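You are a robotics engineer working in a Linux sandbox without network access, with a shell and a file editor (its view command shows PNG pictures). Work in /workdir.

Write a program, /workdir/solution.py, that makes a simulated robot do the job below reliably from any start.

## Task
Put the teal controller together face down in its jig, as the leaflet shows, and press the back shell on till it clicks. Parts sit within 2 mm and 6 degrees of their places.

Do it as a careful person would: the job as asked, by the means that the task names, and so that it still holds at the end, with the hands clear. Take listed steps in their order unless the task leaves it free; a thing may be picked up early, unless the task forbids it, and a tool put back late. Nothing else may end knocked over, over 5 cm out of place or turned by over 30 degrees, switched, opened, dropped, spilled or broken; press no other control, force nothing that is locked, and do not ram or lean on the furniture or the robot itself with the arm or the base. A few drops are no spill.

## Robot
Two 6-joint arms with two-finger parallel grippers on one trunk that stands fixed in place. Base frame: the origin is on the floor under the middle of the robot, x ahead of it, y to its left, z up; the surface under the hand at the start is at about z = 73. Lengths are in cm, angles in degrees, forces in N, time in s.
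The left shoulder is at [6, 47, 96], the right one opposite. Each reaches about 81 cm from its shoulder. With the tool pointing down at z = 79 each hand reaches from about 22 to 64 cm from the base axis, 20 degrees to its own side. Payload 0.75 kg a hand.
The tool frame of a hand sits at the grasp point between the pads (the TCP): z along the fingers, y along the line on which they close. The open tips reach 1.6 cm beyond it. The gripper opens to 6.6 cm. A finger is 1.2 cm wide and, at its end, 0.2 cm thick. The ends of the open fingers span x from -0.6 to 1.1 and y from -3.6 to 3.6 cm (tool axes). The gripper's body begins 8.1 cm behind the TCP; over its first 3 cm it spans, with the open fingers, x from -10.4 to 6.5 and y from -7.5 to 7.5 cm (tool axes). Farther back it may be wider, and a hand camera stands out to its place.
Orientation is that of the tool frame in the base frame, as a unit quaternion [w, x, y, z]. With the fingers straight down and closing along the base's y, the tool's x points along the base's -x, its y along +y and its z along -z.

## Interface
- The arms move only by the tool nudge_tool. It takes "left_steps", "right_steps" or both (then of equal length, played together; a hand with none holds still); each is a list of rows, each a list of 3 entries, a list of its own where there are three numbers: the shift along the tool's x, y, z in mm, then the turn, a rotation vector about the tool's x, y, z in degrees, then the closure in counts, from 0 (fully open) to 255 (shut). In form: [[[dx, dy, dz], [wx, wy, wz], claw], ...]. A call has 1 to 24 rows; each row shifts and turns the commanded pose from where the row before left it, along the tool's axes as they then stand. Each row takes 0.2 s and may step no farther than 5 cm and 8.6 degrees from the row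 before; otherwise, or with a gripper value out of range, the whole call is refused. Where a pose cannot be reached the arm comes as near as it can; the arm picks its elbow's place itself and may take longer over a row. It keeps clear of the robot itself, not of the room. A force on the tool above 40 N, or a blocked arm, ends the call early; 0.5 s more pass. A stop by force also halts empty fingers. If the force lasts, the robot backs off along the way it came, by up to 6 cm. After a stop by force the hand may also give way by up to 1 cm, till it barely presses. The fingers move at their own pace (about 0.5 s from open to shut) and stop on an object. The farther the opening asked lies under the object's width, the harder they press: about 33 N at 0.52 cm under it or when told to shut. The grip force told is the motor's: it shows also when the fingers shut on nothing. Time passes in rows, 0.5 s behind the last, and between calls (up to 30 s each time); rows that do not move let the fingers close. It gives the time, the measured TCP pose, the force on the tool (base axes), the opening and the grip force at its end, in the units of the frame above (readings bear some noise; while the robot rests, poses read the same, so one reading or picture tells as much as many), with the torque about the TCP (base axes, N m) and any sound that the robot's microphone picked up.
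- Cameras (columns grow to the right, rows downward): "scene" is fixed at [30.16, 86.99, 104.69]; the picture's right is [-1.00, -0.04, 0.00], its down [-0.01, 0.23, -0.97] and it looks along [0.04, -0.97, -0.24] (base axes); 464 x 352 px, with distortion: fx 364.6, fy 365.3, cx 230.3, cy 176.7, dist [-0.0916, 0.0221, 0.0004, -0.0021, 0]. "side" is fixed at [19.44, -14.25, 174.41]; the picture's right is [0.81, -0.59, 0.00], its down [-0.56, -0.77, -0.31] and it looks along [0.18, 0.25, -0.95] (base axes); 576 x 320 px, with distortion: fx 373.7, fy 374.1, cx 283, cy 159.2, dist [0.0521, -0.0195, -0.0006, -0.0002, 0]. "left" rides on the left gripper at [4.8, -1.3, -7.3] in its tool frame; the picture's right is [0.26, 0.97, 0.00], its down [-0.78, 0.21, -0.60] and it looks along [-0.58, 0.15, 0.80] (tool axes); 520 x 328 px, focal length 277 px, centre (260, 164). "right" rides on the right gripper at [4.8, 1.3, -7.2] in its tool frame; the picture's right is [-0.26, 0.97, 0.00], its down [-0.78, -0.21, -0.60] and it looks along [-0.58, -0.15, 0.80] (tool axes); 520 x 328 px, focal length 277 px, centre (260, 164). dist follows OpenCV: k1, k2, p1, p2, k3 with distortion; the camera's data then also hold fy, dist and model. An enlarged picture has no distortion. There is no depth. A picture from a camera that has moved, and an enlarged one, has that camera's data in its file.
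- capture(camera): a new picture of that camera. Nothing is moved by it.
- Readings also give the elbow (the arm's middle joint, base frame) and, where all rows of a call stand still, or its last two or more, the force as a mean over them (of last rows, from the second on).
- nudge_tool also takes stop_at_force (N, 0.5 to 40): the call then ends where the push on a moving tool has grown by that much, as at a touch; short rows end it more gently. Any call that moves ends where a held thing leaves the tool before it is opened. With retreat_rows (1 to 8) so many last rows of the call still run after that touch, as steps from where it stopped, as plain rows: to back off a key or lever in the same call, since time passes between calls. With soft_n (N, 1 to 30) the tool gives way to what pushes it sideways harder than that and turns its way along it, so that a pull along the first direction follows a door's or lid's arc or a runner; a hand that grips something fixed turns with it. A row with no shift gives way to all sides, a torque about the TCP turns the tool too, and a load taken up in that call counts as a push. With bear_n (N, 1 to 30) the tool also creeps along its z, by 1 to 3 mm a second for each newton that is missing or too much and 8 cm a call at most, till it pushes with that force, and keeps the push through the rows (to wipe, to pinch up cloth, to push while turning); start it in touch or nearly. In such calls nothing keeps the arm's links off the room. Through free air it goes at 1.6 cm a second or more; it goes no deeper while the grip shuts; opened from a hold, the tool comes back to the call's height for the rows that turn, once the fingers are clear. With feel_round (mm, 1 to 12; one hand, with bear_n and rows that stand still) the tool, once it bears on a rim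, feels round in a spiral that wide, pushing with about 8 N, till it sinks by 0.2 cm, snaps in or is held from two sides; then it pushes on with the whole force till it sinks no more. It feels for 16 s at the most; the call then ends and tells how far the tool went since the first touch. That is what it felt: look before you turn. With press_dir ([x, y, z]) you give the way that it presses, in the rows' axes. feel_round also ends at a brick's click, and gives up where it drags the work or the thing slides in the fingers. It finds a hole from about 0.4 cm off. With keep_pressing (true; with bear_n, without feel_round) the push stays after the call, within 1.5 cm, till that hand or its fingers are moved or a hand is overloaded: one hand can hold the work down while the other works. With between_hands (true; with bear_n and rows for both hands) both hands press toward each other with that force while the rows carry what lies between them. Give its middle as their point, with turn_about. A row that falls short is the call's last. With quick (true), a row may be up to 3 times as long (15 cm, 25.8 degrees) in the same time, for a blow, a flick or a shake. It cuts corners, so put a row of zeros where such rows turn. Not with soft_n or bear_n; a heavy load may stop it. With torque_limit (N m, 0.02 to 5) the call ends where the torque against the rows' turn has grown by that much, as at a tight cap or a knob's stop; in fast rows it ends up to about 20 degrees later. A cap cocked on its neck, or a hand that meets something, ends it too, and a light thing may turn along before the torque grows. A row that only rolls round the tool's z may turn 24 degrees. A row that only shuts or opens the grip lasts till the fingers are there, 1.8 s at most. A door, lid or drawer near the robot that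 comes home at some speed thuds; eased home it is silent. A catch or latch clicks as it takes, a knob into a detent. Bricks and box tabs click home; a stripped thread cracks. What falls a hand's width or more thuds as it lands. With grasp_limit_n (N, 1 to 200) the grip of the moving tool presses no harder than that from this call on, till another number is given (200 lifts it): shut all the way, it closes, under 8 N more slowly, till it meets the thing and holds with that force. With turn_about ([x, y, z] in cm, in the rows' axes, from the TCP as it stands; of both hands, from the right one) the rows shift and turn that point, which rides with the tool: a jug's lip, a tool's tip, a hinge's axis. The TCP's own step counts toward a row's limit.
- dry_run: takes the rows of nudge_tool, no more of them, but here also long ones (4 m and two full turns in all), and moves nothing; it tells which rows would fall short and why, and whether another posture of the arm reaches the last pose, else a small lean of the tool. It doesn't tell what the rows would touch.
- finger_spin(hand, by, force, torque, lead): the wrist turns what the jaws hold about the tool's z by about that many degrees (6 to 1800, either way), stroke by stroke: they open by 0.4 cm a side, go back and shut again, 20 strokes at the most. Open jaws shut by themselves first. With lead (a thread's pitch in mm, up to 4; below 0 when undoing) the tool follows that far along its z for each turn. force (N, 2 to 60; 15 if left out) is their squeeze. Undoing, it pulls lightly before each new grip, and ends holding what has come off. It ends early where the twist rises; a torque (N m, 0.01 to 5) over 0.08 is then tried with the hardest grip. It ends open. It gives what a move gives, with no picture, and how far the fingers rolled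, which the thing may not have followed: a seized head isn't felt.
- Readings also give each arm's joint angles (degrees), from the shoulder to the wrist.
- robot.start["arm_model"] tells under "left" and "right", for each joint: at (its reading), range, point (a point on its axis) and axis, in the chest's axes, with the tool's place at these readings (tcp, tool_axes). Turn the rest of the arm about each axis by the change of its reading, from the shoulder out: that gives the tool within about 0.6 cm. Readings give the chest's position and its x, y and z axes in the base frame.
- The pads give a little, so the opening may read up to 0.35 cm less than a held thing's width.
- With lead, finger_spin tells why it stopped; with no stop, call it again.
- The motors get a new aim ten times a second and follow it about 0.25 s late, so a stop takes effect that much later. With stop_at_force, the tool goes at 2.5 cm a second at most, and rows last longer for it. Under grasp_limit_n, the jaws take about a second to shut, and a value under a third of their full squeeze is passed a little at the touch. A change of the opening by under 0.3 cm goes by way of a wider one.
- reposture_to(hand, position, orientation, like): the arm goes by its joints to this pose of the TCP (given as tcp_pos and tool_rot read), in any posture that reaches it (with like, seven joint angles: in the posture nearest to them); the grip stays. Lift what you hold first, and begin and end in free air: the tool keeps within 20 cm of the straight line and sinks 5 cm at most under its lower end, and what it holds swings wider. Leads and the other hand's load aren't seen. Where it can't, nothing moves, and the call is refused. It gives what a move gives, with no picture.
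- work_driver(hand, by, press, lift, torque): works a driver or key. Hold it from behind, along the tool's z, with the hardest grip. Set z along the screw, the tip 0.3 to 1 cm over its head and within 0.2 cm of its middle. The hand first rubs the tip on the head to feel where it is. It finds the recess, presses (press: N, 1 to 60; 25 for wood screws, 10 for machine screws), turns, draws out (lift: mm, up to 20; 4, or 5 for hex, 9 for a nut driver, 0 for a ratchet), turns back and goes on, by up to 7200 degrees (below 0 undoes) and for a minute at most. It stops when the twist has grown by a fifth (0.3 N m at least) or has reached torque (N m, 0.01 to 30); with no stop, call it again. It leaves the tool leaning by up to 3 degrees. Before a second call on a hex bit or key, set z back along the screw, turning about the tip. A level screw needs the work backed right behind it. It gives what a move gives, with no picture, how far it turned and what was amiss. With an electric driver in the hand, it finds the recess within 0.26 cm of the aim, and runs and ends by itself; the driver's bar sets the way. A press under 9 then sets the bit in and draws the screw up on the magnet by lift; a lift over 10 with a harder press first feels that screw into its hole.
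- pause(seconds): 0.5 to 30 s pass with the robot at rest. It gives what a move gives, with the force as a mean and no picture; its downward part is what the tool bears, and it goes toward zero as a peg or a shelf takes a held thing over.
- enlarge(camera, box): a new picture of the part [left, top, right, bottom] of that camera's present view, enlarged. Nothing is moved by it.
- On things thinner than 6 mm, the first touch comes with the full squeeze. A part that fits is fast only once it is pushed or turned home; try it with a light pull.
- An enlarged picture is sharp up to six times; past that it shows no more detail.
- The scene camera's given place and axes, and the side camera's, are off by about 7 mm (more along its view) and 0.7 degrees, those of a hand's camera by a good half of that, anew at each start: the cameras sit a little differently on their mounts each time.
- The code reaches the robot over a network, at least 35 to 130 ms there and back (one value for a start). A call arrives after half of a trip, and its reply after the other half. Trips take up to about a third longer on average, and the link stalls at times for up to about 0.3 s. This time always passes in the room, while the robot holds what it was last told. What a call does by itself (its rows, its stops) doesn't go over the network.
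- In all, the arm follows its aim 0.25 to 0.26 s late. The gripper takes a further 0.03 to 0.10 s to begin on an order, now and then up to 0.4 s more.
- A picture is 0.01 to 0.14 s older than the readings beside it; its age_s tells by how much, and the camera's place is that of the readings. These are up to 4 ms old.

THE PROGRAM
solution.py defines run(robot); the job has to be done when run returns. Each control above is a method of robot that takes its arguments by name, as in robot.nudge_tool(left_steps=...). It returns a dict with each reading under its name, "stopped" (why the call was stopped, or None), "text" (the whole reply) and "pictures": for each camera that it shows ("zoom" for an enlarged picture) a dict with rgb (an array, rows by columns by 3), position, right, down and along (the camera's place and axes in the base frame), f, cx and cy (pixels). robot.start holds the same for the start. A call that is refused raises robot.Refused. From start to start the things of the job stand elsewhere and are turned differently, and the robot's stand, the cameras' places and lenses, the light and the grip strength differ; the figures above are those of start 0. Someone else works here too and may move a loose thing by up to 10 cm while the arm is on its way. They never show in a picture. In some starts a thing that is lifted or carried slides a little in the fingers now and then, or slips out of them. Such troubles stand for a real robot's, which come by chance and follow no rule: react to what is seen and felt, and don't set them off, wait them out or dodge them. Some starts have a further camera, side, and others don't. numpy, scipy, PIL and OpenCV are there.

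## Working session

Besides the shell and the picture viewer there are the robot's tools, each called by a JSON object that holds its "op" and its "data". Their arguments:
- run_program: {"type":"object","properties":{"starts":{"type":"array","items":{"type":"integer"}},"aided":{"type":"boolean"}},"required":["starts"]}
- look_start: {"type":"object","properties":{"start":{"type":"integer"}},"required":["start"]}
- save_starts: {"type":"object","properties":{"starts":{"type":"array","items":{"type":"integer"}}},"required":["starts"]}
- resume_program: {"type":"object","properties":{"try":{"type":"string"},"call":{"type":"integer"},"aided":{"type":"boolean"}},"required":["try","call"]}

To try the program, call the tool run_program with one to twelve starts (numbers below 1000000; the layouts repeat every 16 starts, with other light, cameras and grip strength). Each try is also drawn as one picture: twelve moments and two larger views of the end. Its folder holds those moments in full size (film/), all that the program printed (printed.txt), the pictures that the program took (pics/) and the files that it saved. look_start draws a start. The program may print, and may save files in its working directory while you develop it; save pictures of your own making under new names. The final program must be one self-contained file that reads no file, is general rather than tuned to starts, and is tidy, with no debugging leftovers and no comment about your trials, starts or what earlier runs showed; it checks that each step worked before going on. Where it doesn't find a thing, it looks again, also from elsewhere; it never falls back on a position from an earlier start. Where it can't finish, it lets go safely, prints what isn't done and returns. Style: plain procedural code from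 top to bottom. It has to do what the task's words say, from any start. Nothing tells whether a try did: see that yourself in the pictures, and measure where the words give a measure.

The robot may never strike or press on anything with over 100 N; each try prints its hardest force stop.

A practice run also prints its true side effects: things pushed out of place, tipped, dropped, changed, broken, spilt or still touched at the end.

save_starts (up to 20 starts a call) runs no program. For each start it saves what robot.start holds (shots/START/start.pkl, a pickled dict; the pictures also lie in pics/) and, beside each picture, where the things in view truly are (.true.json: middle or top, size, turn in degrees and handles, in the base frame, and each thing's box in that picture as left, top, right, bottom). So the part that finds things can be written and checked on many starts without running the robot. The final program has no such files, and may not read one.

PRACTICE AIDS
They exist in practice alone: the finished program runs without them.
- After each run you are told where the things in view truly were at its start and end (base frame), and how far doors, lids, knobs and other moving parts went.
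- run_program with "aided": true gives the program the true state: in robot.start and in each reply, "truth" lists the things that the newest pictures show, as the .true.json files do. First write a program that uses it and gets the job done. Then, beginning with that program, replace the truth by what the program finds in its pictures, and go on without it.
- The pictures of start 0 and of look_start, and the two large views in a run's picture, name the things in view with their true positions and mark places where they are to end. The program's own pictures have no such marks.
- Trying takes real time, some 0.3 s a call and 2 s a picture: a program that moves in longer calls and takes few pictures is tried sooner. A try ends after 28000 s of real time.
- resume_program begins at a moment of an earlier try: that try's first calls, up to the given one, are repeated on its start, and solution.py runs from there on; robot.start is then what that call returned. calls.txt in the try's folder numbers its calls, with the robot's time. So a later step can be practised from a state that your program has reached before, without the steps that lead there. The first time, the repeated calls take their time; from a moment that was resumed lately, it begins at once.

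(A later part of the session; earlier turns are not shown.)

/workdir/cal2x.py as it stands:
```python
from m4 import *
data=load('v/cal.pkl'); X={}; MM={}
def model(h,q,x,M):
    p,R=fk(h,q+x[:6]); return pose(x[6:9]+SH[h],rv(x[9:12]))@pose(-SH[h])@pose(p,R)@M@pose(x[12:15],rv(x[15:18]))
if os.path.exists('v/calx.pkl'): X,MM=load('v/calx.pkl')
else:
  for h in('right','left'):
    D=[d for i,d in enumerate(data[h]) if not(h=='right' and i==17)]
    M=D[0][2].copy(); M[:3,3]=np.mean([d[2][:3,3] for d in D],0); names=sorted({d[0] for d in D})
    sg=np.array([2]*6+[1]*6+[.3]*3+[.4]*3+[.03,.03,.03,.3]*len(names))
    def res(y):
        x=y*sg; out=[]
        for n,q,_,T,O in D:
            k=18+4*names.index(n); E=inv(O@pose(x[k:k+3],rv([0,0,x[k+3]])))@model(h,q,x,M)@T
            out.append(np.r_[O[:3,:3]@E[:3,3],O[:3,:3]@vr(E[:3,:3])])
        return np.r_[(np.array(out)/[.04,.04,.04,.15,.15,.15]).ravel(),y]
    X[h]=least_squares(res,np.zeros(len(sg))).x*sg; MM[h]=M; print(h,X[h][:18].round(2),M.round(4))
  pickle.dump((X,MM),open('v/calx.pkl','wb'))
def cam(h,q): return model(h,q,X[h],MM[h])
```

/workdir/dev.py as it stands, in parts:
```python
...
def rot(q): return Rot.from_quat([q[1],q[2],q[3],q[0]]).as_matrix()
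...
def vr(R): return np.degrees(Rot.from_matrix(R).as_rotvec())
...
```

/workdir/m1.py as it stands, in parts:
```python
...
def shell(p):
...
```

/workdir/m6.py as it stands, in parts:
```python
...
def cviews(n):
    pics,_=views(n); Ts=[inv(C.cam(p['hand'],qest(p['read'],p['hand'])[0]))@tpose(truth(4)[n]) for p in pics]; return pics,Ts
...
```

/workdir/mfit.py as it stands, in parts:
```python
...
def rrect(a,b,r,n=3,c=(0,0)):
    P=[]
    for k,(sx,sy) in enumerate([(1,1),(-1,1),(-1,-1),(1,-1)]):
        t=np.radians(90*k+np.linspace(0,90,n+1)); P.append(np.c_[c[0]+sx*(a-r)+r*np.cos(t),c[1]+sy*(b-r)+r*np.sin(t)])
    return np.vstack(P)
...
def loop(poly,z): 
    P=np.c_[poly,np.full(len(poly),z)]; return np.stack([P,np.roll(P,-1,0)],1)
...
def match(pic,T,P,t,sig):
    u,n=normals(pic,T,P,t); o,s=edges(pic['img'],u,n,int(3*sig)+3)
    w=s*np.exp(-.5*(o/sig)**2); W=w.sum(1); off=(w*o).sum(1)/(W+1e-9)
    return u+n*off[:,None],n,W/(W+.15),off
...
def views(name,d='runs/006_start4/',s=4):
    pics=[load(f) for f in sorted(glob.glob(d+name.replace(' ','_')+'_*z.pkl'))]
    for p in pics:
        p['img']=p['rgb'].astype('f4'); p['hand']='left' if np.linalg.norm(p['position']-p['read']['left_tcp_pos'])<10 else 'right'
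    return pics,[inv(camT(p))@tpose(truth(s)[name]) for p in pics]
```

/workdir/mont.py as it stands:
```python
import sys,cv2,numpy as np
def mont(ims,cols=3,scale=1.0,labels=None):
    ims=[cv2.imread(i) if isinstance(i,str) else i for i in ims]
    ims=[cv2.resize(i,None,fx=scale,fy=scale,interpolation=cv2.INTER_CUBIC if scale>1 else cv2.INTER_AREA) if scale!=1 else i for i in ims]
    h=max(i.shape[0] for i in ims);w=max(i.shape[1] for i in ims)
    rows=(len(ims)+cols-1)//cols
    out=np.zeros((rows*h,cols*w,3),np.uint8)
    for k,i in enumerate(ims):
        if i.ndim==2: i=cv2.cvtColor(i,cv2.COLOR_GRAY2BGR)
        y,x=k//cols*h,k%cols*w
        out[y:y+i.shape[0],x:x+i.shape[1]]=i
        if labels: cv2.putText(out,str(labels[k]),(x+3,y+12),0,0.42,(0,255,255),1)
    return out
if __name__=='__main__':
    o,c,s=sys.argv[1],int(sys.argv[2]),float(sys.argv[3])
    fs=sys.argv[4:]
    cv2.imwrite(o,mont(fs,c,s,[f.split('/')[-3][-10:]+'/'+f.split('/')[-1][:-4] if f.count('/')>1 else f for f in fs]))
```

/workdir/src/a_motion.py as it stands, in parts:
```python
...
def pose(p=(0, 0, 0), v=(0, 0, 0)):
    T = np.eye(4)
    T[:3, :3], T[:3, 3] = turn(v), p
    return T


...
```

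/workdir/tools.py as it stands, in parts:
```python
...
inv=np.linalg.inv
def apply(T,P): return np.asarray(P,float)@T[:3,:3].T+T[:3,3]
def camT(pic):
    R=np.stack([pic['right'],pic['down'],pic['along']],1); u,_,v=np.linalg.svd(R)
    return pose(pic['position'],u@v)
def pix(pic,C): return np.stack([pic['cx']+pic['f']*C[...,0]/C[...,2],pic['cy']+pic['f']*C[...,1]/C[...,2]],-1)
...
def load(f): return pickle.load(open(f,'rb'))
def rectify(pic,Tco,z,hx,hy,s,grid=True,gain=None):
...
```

View /workdir/v/b.png

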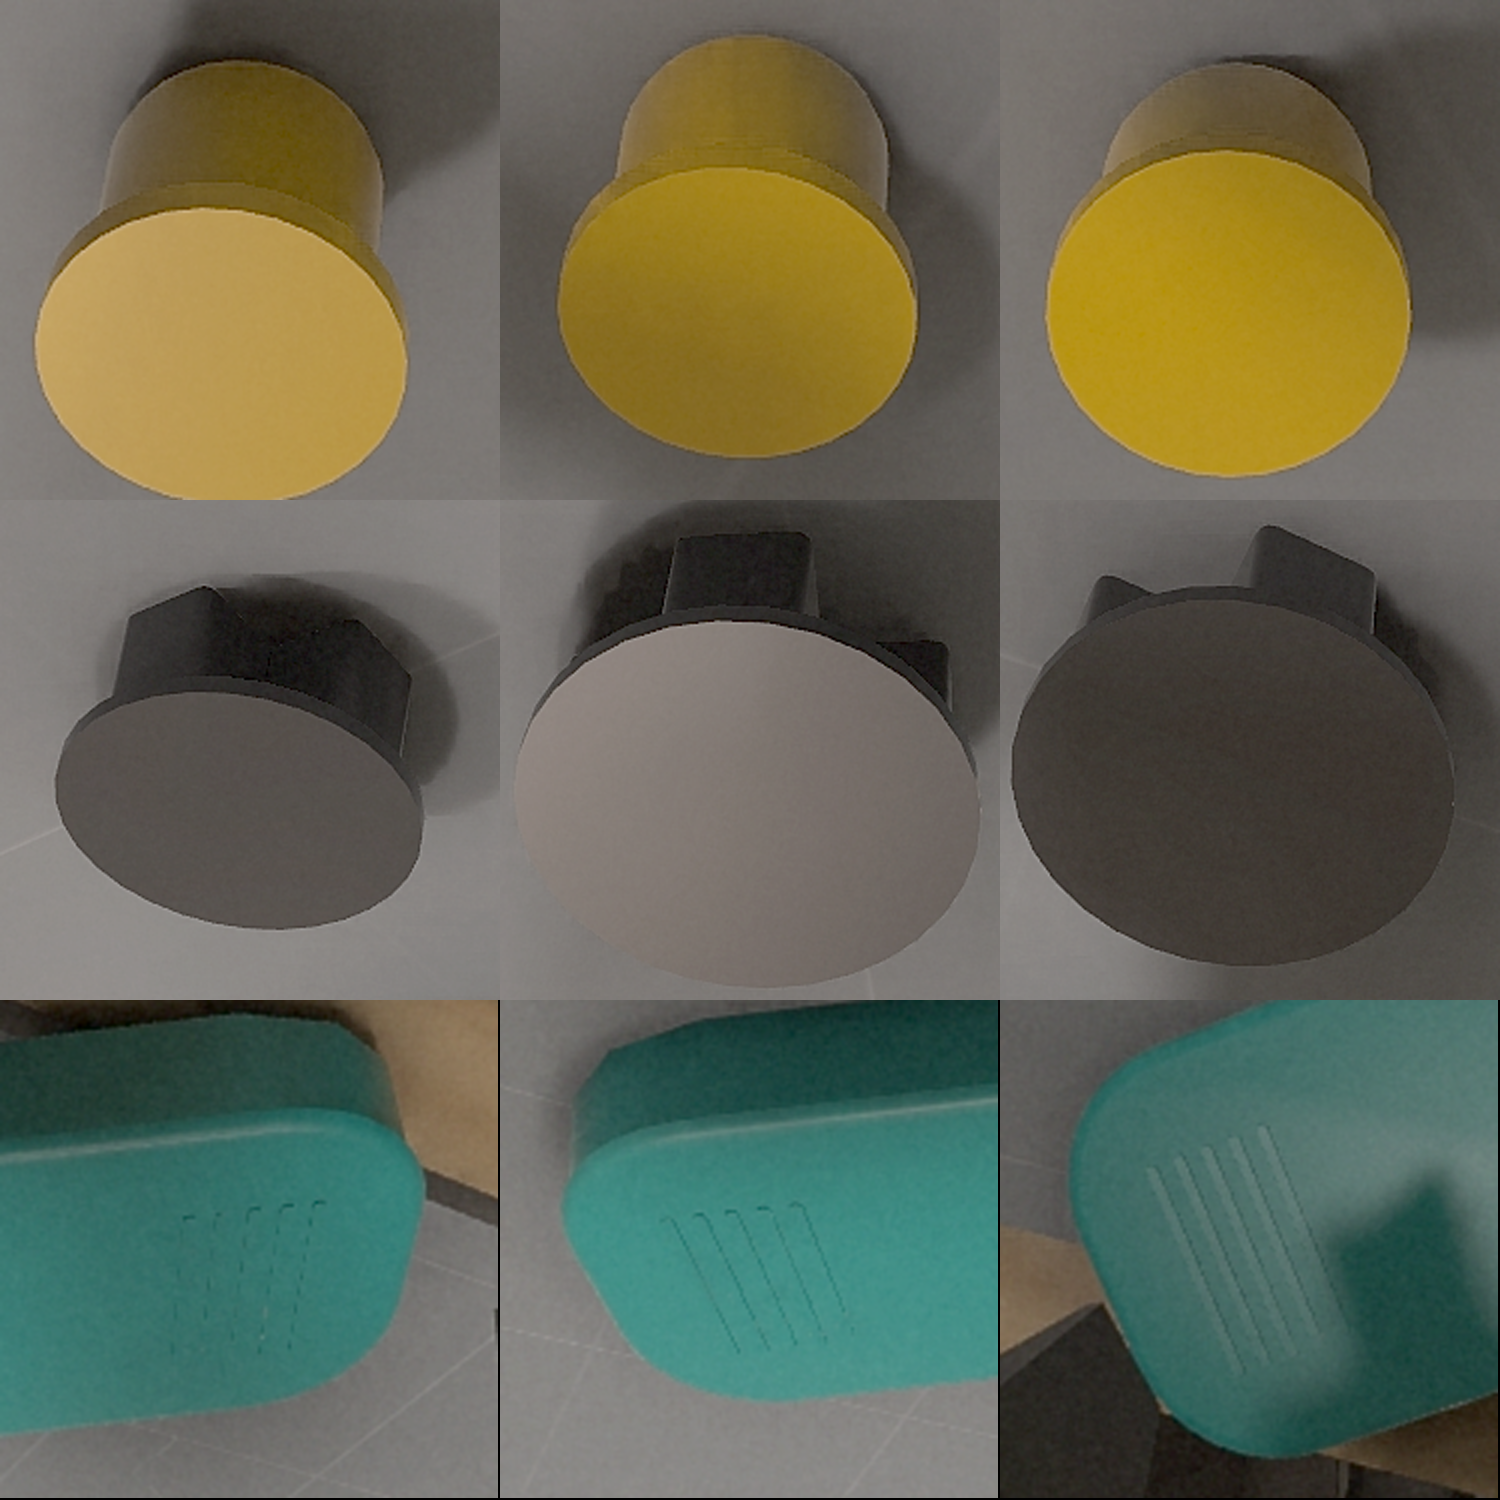

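```bash
cd /workdir && python3 - <<'E'
from m6 import *
pics,_=views('front shell'); print(glob.glob('v/*.pkl'))
par,Ts=load('v/shell.pkl'); print({k:round(float(v),3) for k,v in par.items()})
a=[np.degrees(np.arccos(inv(T)[2,3]/np.linalg.norm(T[:3,3]))) for T in Ts]; print(np.round(a))
ims=[rectify(pics[i],Ts[i]@pose([x,0,0]),.7,2.5,2.5,100,False,.6) for x in(-4,4) for i in (np.argmin(a),np.argsort(a)[3],np.argmax(a))]
cv2.imwrite('v/b.png',mont(ims,3))
E
```

```text
['v/cal.pkl', 'v/board2.pkl', 'v/board.pkl', 'v/calx.pkl', 'v/sheet2.pkl', 'v/shell.pkl', 'v/M.pkl', 'v/jig2.pkl', 'v/jig.pkl', 'v/sheet.pkl', 'v/shell2.pkl']
{'rim': 0.0, 'a': 7.0, 'b': 2.9, 'z0': 0.0, 'r': 2.2, 'w': 0.18, 'h': 1.35, 'c': 0.0, 'bx': 4.0, 'bd': 1.247, 'ro': 0.786, 'ri': 0.582, 'rh': 0.7, 'sq': 1.504, 'sr': 0.332, 'kx': 4.0, 'ca': 1.297, 'cb': 0.477, 'kh': 0.718}
[25. 51. 35. 25.  6. 21. 26. 37.  6.]
```

View /workdir/v/b.png

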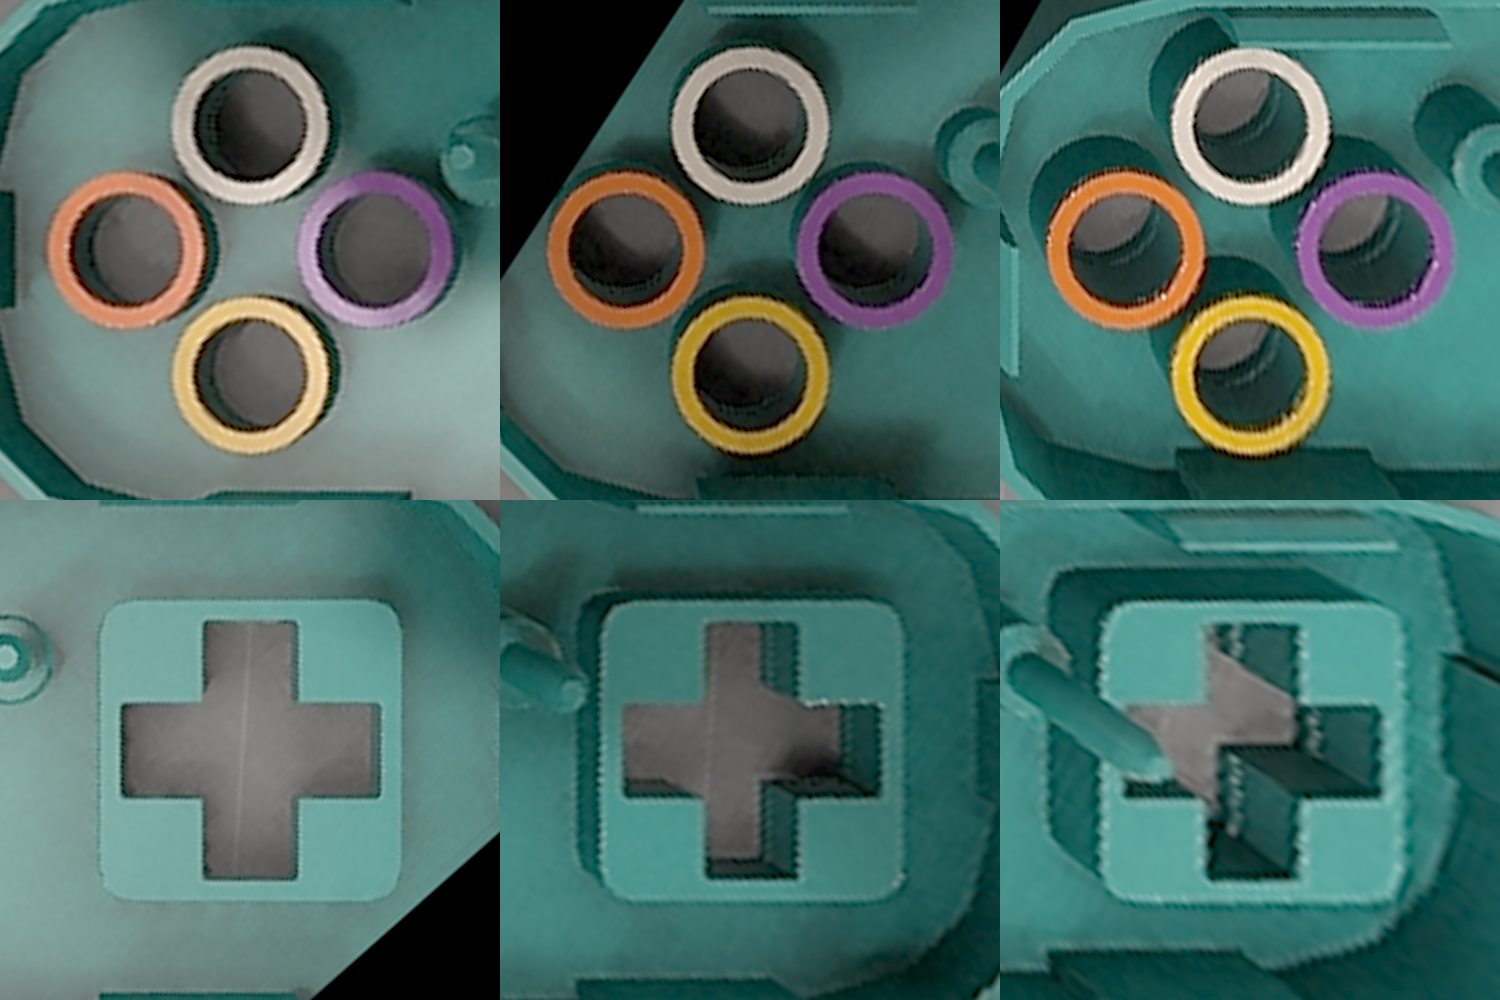

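```bash
cd /workdir && python3 - <<'E'
from tools import *
np.set_printoptions(precision=4,suppress=True,linewidth=200)
P=[load(f) for f in sorted(glob.glob('runs/006_start4/*w.pkl'))]; Z=[load(f) for f in sorted(glob.glob('runs/006_start4/*z.pkl'))]
print({k:v for k,v in P[0].items() if k not in('rgb','read','truth')}); print({k:v for k,v in Z[0].items() if k not in('rgb','read','truth')})
for h in('left','right'):
    D=[p for p in P if np.linalg.norm(p['position']-p['read'][h+'_tcp_pos'])<10]
    A=np.vstack([np.c_[rot(p['read'][h+'_tool_rot']),np.eye(3)] for p in D]); b=np.concatenate([p['position']-p['read'][h+'_tcp_pos'] for p in D])
    x=np.linalg.lstsq(A,b,rcond=None)[0]; print(h,x,(A@x-b).reshape(-1,3).std(0))
    Ms=[rot(p['read'][h+'_tool_rot']).T@camT(p)[:3,:3] for p in D]; print(np.std([vr(Ms[0].T@M) for M in Ms],0)); print(np.mean(Ms,0))
for s in range(6):
    st=load(f'shots/{s}/start.pkl')
    for h in('left','right'):
        p=st['pictures'][h]; T=inv(pose(st[h+'_tcp_pos'],rot(st[h+'_tool_rot'])))@camT(p); print(s,h,T[:3,3],vr(T[:3,:3]),p['f'],p['cx'],p['cy'])
print(np.array([z['position']-p['position'] for p,z in zip(P,Z)]).std(0))
E
```

```text
{'position': array([ 29.25, -24.59,  92.92]), 'right': array([-0.4377,  0.8949, -0.0878]), 'down': array([0.8485, 0.4433, 0.2889]), 'along': array([ 0.2975,  0.052 , -0.9533]), 'f': 276.7, 'cx': 260.0, 'cy': 164.0, 'age_s': 0.039, 'name': 'back_shell_0w', 'box': None}
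{'position': array([ 29.25, -24.59,  92.92]), 'right': array([-0.4377,  0.8948, -0.0878]), 'down': array([0.8485, 0.4434, 0.2889]), 'along': array([ 0.2975,  0.052 , -0.9533]), 'f': 464.1, 'cx': 266.7, 'cy': 275.1, 'age_s': 0.019, 'name': 'back_shell_0z', 'box': [np.float64(101.45699166770552), np.float64(0.0), np.float64(411.25962324665284), np.float64(195.17565789473682)]}
left [ 4.8354 -1.2786 -7.2574 -0.0692  0.1747 -0.0215] [0.0156 0.0179 0.0146]
[0.062  0.0573 0.0479]
[[ 0.2537 -0.7762 -0.5772]
 [ 0.9673  0.2038  0.1512]
 [ 0.0003 -0.5966  0.8025]]
right [ 4.8325  1.2787 -7.2602 -0.0502  0.065  -0.0283] [0.0145 0.0161 0.0149]
[0.0624 0.0577 0.0511]
[[-0.2584 -0.7751 -0.5765]
 [ 0.966  -0.2074 -0.1541]
 [-0.0001 -0.5968  0.8024]]
0 left [ 4.9972 -1.3571 -7.2542] [-31.1415 -23.9289  72.3862] 276.7 260.0 164.0
0 right [ 4.8748  1.2575 -7.2397] [-25.6881 -33.4247 100.8296] 276.7 260.0 164.0
1 left [ 4.9397 -1.4018 -7.2324] [-31.209  -24.0069  72.4464] 276.7 260.0 164.0
1 right [ 4.8751  1.2075 -7.239 ] [-25.7215 -33.4127 100.8258] 276.7 260.0 164.0
2 left [ 4.8366 -1.4467 -7.2367] [-31.11   -23.8581  72.4622] 276.7 260.0 164.0
2 right [ 4.8472  1.217  -7.2043] [-25.5202 -33.327  100.8189] 276.7 260.0 164.0
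3 left [ 4.9675 -1.2028 -7.2255] [-31.2227 -23.8143  72.4802] 276.7 260.0 164.0
3 right [ 4.9128  1.2726 -7.2366] [-25.6953 -33.2869 100.9308] 276.7 260.0 164.0
4 left [ 4.9088 -1.1335 -7.2496] [-31.113  -23.9654  72.5511] 276.7 260.0 164.0
4 right [ 4.8845  1.3116 -7.2426] [-25.6725 -33.4221 100.9195] 276.7 260.0 164.0
5 left [ 4.7145 -1.2114 -7.2238] [-31.2504 -23.9344  72.3877] 276.7 260.0 164.0
5 right [ 4.7716  1.3518 -7.2399] [-25.7438 -33.3962 100.727 ] 276.7 260.0 164.0
[0.0051 0.0049 0.0057]
```

```bash
cd /workdir && python3 - <<'E'
from tools import *
M=load('v/M.pkl'); ims=[]
for h in('left','right'):
  for c in(0,120,200):
    p=load(f'runs/007_start4/f_{h}_{c}w.pkl'); im=cv2.resize((255*(p['rgb'][...,::-1]/255.)**.45).astype('u1'),None,fx=1.5,fy=1.5,interpolation=cv2.INTER_CUBIC); g=3.3*(1-c/255)
    for s in(-1,1):
        def F(z): d=1.59-z; return np.array([[-.17-.3*d,s*g,z],[.84+.3*d,s*g,z],[.84+.3*d,s*(g+.14+.44*d),z],[-.17-.3*d,s*(g+.14+.44*d),z]])
        for z in (1.59,0,-2,-4):
            u=pix(p,apply(inv(M[h]),F(z)))*1.5
            cv2.polylines(im,[(u*16).astype('i4')],True,(0,0,255),1,cv2.LINE_AA,4)
    ims.append(im)
cv2.imwrite('v/b.png',mont([ims[i] for i in (0,3,1,4,2,5)],2))
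E
```

```text
(no output)
```

View /workdir/v/b.png

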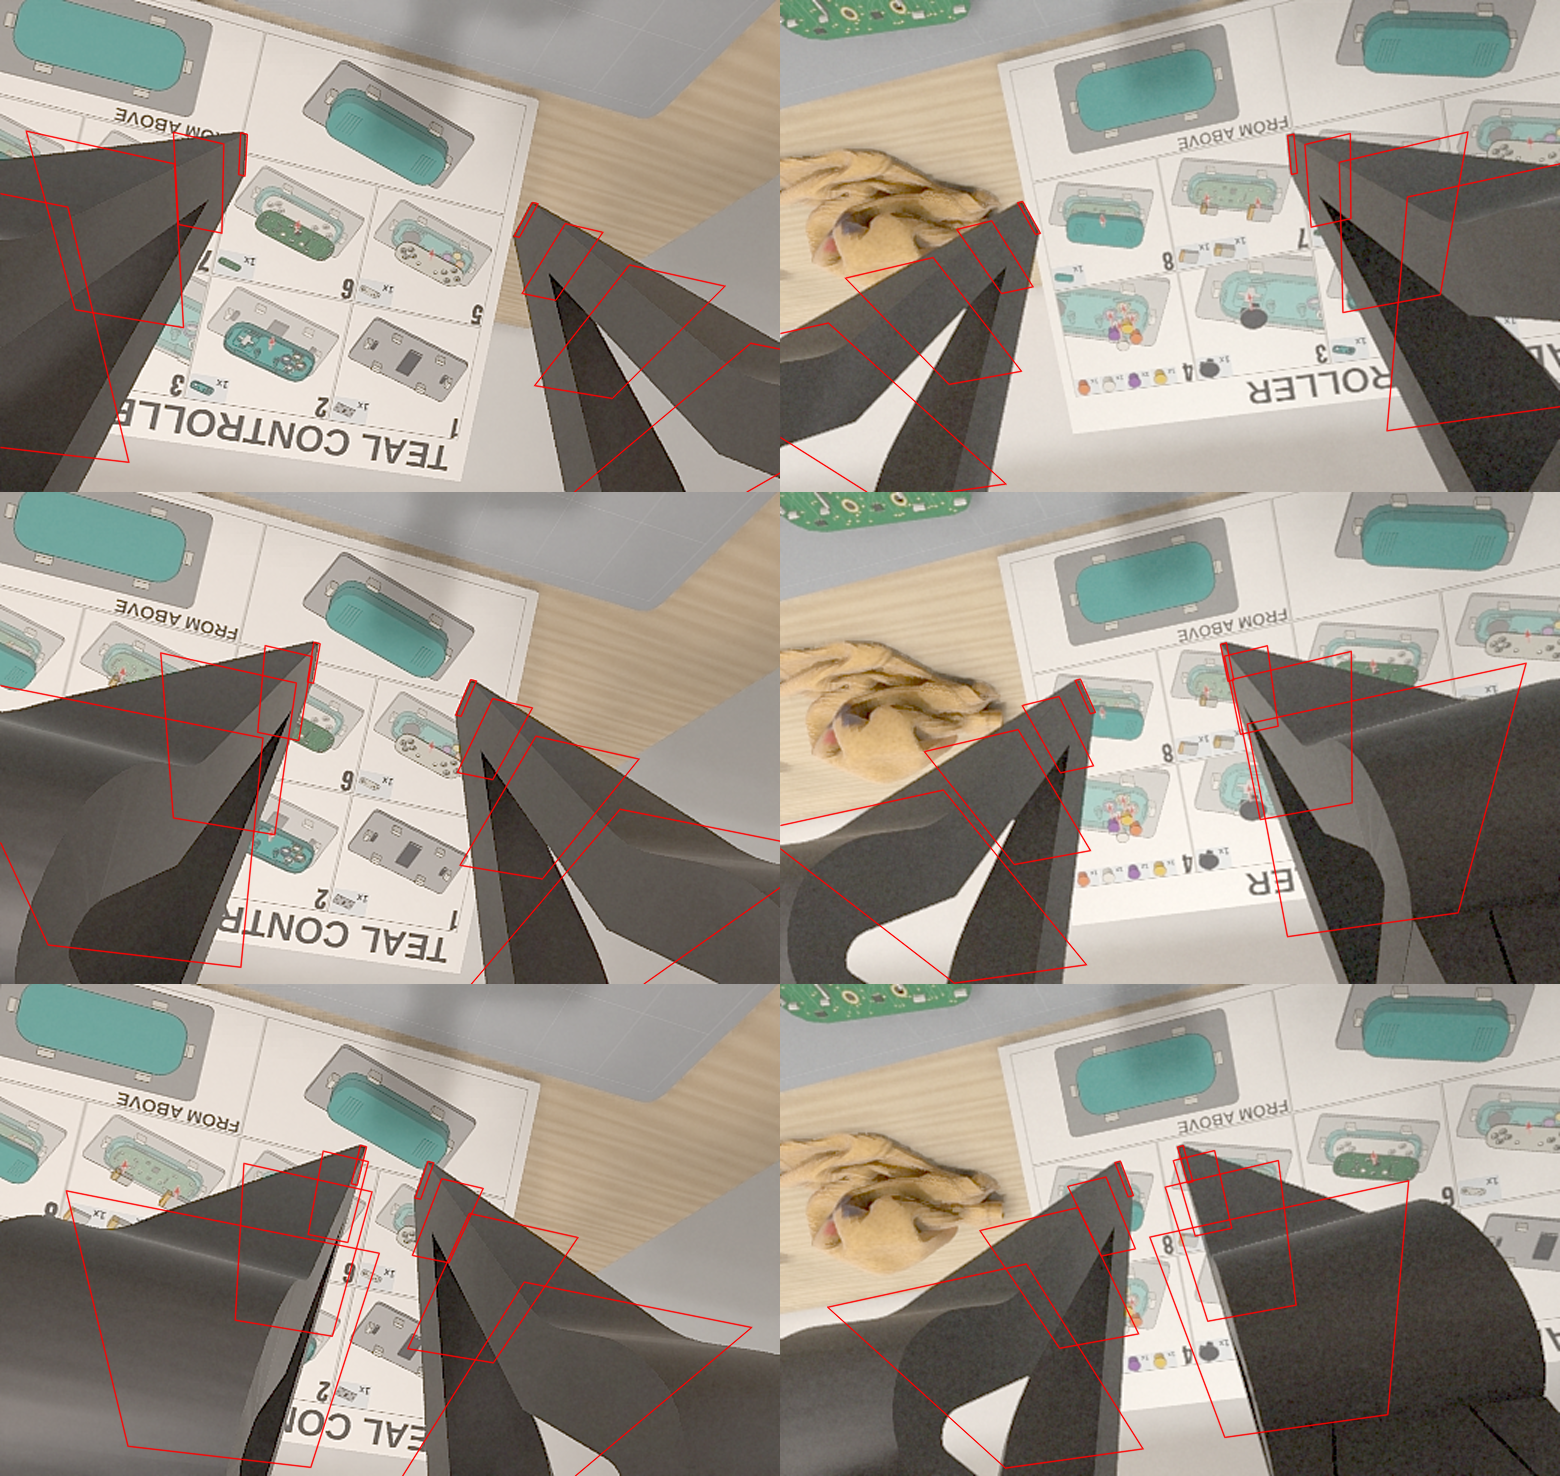

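```bash
cd /workdir && cat > m7.py <<'E'
from m4 import *
np.set_printoptions(precision=3,suppress=True,linewidth=200)
M=load('v/M.pkl')
obs={(0,-1):[(0,172),(82,492),(0,310),(207,201)],(0,1):[(780,357),(566,492),(780,420),(549,271)],(120,-1):[(0,220),(193,492),(200,270),(288,219)],(120,1):[(735,353),(485,492),(605,330),(482,258)],(200,-1):[(150,229),(268,492),(308,296),None],(200,1):[(680,344),(428,492),(525,334),(433,247)]}
pics={(h,c,k):load(f'runs/007_start4/f_{h}_{c}{k}.pkl') for h in M for c in(0,120,200) for k in 'wz'}
def lines(x,g,s):
    x0,x1,t=x[8:11]
    L=np.array([[[x1,g+t,1.6],[x1+x[0]*4,g+t+x[1]*4,-2.4]],[[x0,g,1.6],[x0+x[2]*4,g+x[3]*4,-2.4]],[[x1,g,1.6],[x1+x[4]*4,g+x[3]*4,-2.4]],[[x0,g,1.6],[x1,g,1.6]],[[x1,g,1.6],[x1,g+t,1.6]]]); return L*[1,s,1]
def res(x):
    r=[]
    for (c,s),U in obs.items():
        p=pics['left',c,'w']; g=3.3*(1-c/255); L=pix(p,apply(inv(M['left']),lines(x,g,s)))
        for l,u in zip(L,U[:3]): d=l[1]-l[0]; e=np.array(u)/1.5-l[0]; r.append((d[0]*e[1]-d[1]*e[0])/np.linalg.norm(d))
        if U[3]: r+=list(pix(p,apply(inv(M['left']),[x[5],s*(g+x[6]),x[7]]))-np.array(U[3])/1.5)
    return np.r_[r,(x[8:11]-[-.17,.84,.14])*100]
s=least_squares(res,[.3,.44,-.3,0,.3,.3,0,0,-.17,.84,.14]); print(s.x,s.fun.round(1)); x=np.r_[s.x,np.zeros(14)]
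for p in pics.values(): p['img']=p['rgb'].astype('f4')
def allpts(x,key):
    h,c,k=key; g=3.3*(1-c/255)+x[23]+x[24]*(c==0); S=np.vstack([lines(x,g,s)[[0,1,3]] for s in(-1,1)]); i=np.repeat(np.arange(6),[30,30,10]*2); f=np.concatenate([(np.arange(n)+.5)/n for n in [30,30,10]*2])
    P,t=pts(S,(i,f)); e=x[11:17] if h=='left' else x[17:23]; return inv(M[h]@pose(e[:3],rv(e[3:]))),P,t
for sig in(2,1.5,1,1,1):
    tg={}
    for key,p in pics.items():
        T,P,t=allpts(x,key); a,n,w,off=match(p,T,P,t,sig); u=pix(p,apply(T,P)); w=w*((u>5)&(u<[515,323])).all(1); tg[key]=a,n,w
    def r2(x):
        o=[]
        for key,p in pics.items():
            T,P,t=allpts(x,key); a,n,w=tg[key]; o.append(((pix(p,apply(T,P))-a)*n).sum(1)*w)
        return np.r_[np.concatenate(o),x[11:23]/([.01]*3+[.05]*3+[.01]*3+[.05]*3),x[4:8]-s.x[4:8]]
    o=least_squares(r2,x,loss='soft_l1'); x=o.x; print(x,o.fun.std(),np.mean([v[2].mean() for v in tg.values()]))
E
python3 m7.py
```

```text
[ 0.149  0.544 -0.385  0.109  0.147  0.096  0.264 -0.045 -0.17   0.84   0.136] [ -5.6  -2.8 -18.4   0.   -0.6   4.5  -1.7  -7.9  -0.4   0.9   0.    1.3   9.5   0.8  -1.   -3.7  -0.4 -10.   -0.5   0.1  -1.3  -0.6   1.1  -5.7  -0.1  -1.1   1.    0.8   0.   -0.   -0.4]
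[ 0.175  0.494 -0.372  0.105  0.147  0.096  0.264 -0.045 -0.157  0.848  0.15   0.003 -0.002  0.009  0.032  0.03  -0.015 -0.    -0.003  0.001 -0.006  0.01   0.036 -0.007 -0.007] 0.4424387595138561 0.754245726533938
[ 0.189  0.468 -0.361  0.102  0.147  0.096  0.264 -0.045 -0.155  0.85   0.16   0.006 -0.004  0.016  0.063  0.027 -0.057  0.001 -0.005  0.005  0.     0.012  0.046 -0.011 -0.01 ] 0.2965019741053521 0.7583231742675228
[ 0.196  0.45  -0.351  0.098  0.147  0.096  0.264 -0.045 -0.145  0.851  0.166  0.004 -0.007  0.041  0.097  0.054 -0.08  -0.    -0.01   0.028  0.011  0.004  0.095 -0.014 -0.017] 0.2668798124682019 0.750978664017596
[ 0.201  0.439 -0.348  0.096  0.147  0.096  0.264 -0.045 -0.146  0.845  0.178  0.003 -0.01   0.046  0.068  0.062 -0.096 -0.001 -0.008  0.032  0.017  0.007  0.112 -0.014 -0.018] 0.2545982993218615 0.7593446682938995
[ 0.202  0.437 -0.346  0.096  0.147  0.096  0.264 -0.045 -0.145  0.843  0.181  0.003 -0.01   0.047  0.072  0.061 -0.101 -0.001 -0.008  0.033  0.016  0.004  0.115 -0.014 -0.019] 0.2537923291913447 0.7599417045708105
```

```bash
cd /workdir && python3 - <<'E'
from m6 import *
def back(p):
    o=rrect(7,2.9,p['r']); t=rrect(p['a'],p['b'],p['r2'],8)
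    return np.vstack([loop(o,0),loop(t,p['s'])]),[(t,0,p['s'])]
pics,Ts=cviews('back shell'); par=dict(a=7,b=2.9,r=2.2,r2=2.2,s=1.5)
par,T2=fit(back,par,list(par),pics,Ts,prior=.1,docoarse=False,sigs=(3,2,1.5,1,1),step=.12,rotprior=.3)
print(np.array([(inv(a)@b)[:3,3] for a,b in zip(Ts,T2)]).T.round(2))
for n in('jig2','shell2','sheet2','board2'): print(n,{k:round(float(v),3) for k,v in load(f'v/{n}.pkl')[0].items()})
E
cat m2.py | head -30; grep -n "def jig0" -A12 m3.py
```

```text
{'a': 7.038, 'b': 2.914, 'r': 2.194, 'r2': 2.008, 's': 1.702}
[[0.85, 0.78, 0.79, 0.83, 0.86, 0.84, 0.76, 0.85, 0.85, 0.84], [0.29, 0.43, 0.42, 0.3, 0.25, 0.19, 0.46, 0.31, 0.34, 0.28]]
[[ 0.02 -0.02 -0.    0.06  0.11 -0.01  0.   -0.03 -0.03  0.01]
 [ 0.   -0.02 -0.2   0.   -0.    0.03  0.08  0.06 -0.02  0.07]
 [-0.27 -0.31 -0.37 -0.29 -0.25 -0.32 -0.32 -0.3  -0.28 -0.37]]
jig2 {'r': 0.639, 'h': 0.553, 'pa': 1.2, 'pb': 2.404, 'ph': 1.069, 'e0': 6.111, 'e1': 6.818, 'ew': 0.794, 'qs': 1.544, 'qc': 0.246, 'qh': 1.9, 'qt': 0.81, 'ql': 0.69, 'qx': 7.059, 'qy': 2.963, 'qm': 4.107}
shell2 {'rim': 1.0, 'a': 6.983, 'b': 2.895, 'z0': 0.024, 'r': 2.167, 'w': 0.187, 'h': 1.087, 'c': 0.005, 'bx': 4.0, 'bd': 1.25, 'ro': 0.786, 'ri': 0.582, 'rh': 0.7, 'sq': 1.499, 'sr': 0.34, 'kx': 4.0, 'ca': 1.294, 'cb': 0.477, 'kh': 0.698, 't0': 2.494, 't1': 4.502, 'ti': 2.486, 'to': 2.486, 'th': 1.365, 'ei': 6.585, 'eo': 6.585, 'ew': 0.608, 'px': 1.602, 'py': 0.901, 'pr': 0.109, 'ph': 1.909, 'br': 0.454, 'bh': 0.8}
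sheet2 {'pr': 0.295, 'dr': 0.218, 'a': 5.995, 'b': 2.204, 'h': 0.137, 'dh': 0.4, 'mr': 0.411, 'mh': 0.39, 'r': 1.75}
board2 {'a': 6.306, 'b': 2.409, 'h': 0.16, 'gr': 0.433, 'r': 1.858, 'ch': 0.237, 'x1': 0.001, 'y1': -0.802, 'w1': 0.462, 'd1': 0.456, 'x2': -0.002, 'y2': 1.198, 'w2': 0.306, 'd2': 0.206, 'x3': 1.507, 'y3': -1.302, 'w3': 0.26, 'd3': 0.208, 'x4': 4.204, 'y4': 1.7, 'w4': 0.354, 'd4': 0.155, 'bx': -4.007, 'ba': 2.049, 'bb': 1.545, 'bl': 0.991, 'bm': 1.714, 'mx': 4.204, 'ma': 1.54, 'mb': 0.944, 'ml': 0.792, 'mm': 1.313, 'el': 0.61, 'wh': 0.562}
from m1 import *
import warnings; warnings.simplefilter('ignore')
def shell2(p):
    S,sol=shell(p); S=[S]
    for sx in(-1,1):
        for sy in(-1,1):
            b=box(sx*p['t0'],sx*p['t1'],sy*p['ti'],sy*p['to']); S.append(loop(b,p['th'])); sol.append((box(sx*p['t0'],sx*p['t1'],sy*2.5,sy*2.66),0,p['th']))
        b=box(sx*p['ei'],sx*p['eo'],-p['ew'],p['ew']); S.append(loop(b,p['th']));  sol.append((box(sx*6.6,sx*6.76,-p['ew'],p['ew']),0,p['th']))
        S.append(loop(circ(sx*p['px'],p['py'],p['pr'],10),p['ph'])); S.append(loop(circ(sx*p['px'],p['py'],p['br'],12),p['bh']))
    return np.vstack(S),sol
if __name__=='__main__':
    pics,Ts=views('front shell'); par,T2=load('v/shell.pkl')
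    par.update(rim=1,h=1.1,w=.2,r=2.3,t0=2.5,t1=4.5,ti=2.48,to=2.58,th=1.4,ei=6.58,eo=6.68,ew=.6,px=1.6,py=.88,pr=.1,ph=1.9,br=.42,bh=.95,c=0.0)
    par,T2=fit(shell2,par,'a b r w h c z0 bd ro ri sq sr ca cb kh t0 t1 ti to th ei eo ew px py pr ph br bh'.split(),pics,T2,prior=.1,docoarse=False,sigs=(2,2,1.5,1.5,1,1,.8,.8),step=.1)
    pickle.dump((par,T2),open('v/shell2.pkl','wb'))
    cv2.imwrite('v/a.png',mont([draw(pics[i],T2[i],shell2,par,1.8) for i in(1,3,4,7)],2))
3:def jig0(p):
4-    pl=rrect(8.8,4.6,p['r']); pad=rrect(p['pa'],p['pb'],.08,1); S=[loop(pl,p['h']),loop(pad,p['ph'])]; sol=[(pl,0,p['h']),(pad,0,p['ph'])]
5-    for s in(-1,1):
6-        e=box(s*p['e0'],s*p['e1'],-p['ew'],p['ew']); S.append(loop(e,p['ph'])); sol.append((e,0,p['ph']))
7-        sol.append((box(s*7.05,s*7.8,-.65,.65),0,1.6))
8-        for t in(-1,1): sol.append((box(s*3.5,s*4.9,t*2.95,t*3.6),0,1.6))
9-    return np.vstack(S),sol
10-def sheet(p):
11-    o=rrect(6,2.2,p['r']); S=[loop(o,p['h']),loop(o,0)]; sol=[(o,0,p['h'])]
12-    for s in(-1,1):
13-        S.append(loop(circ(s*p['px'],p['py'],p['pr'],12),p['h']))
14-        for x,y in((1,0),(-1,0),(0,1),(0,-1)):
15-            d=p['bd'] if s<0 else p['kd']; c=(s*p['cx']+x*d,y*d); S+=[loop(circ(*c,p['dr'],12),p['dh']),loop(circ(*c,p['mr'],12),p['mh'])]
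```

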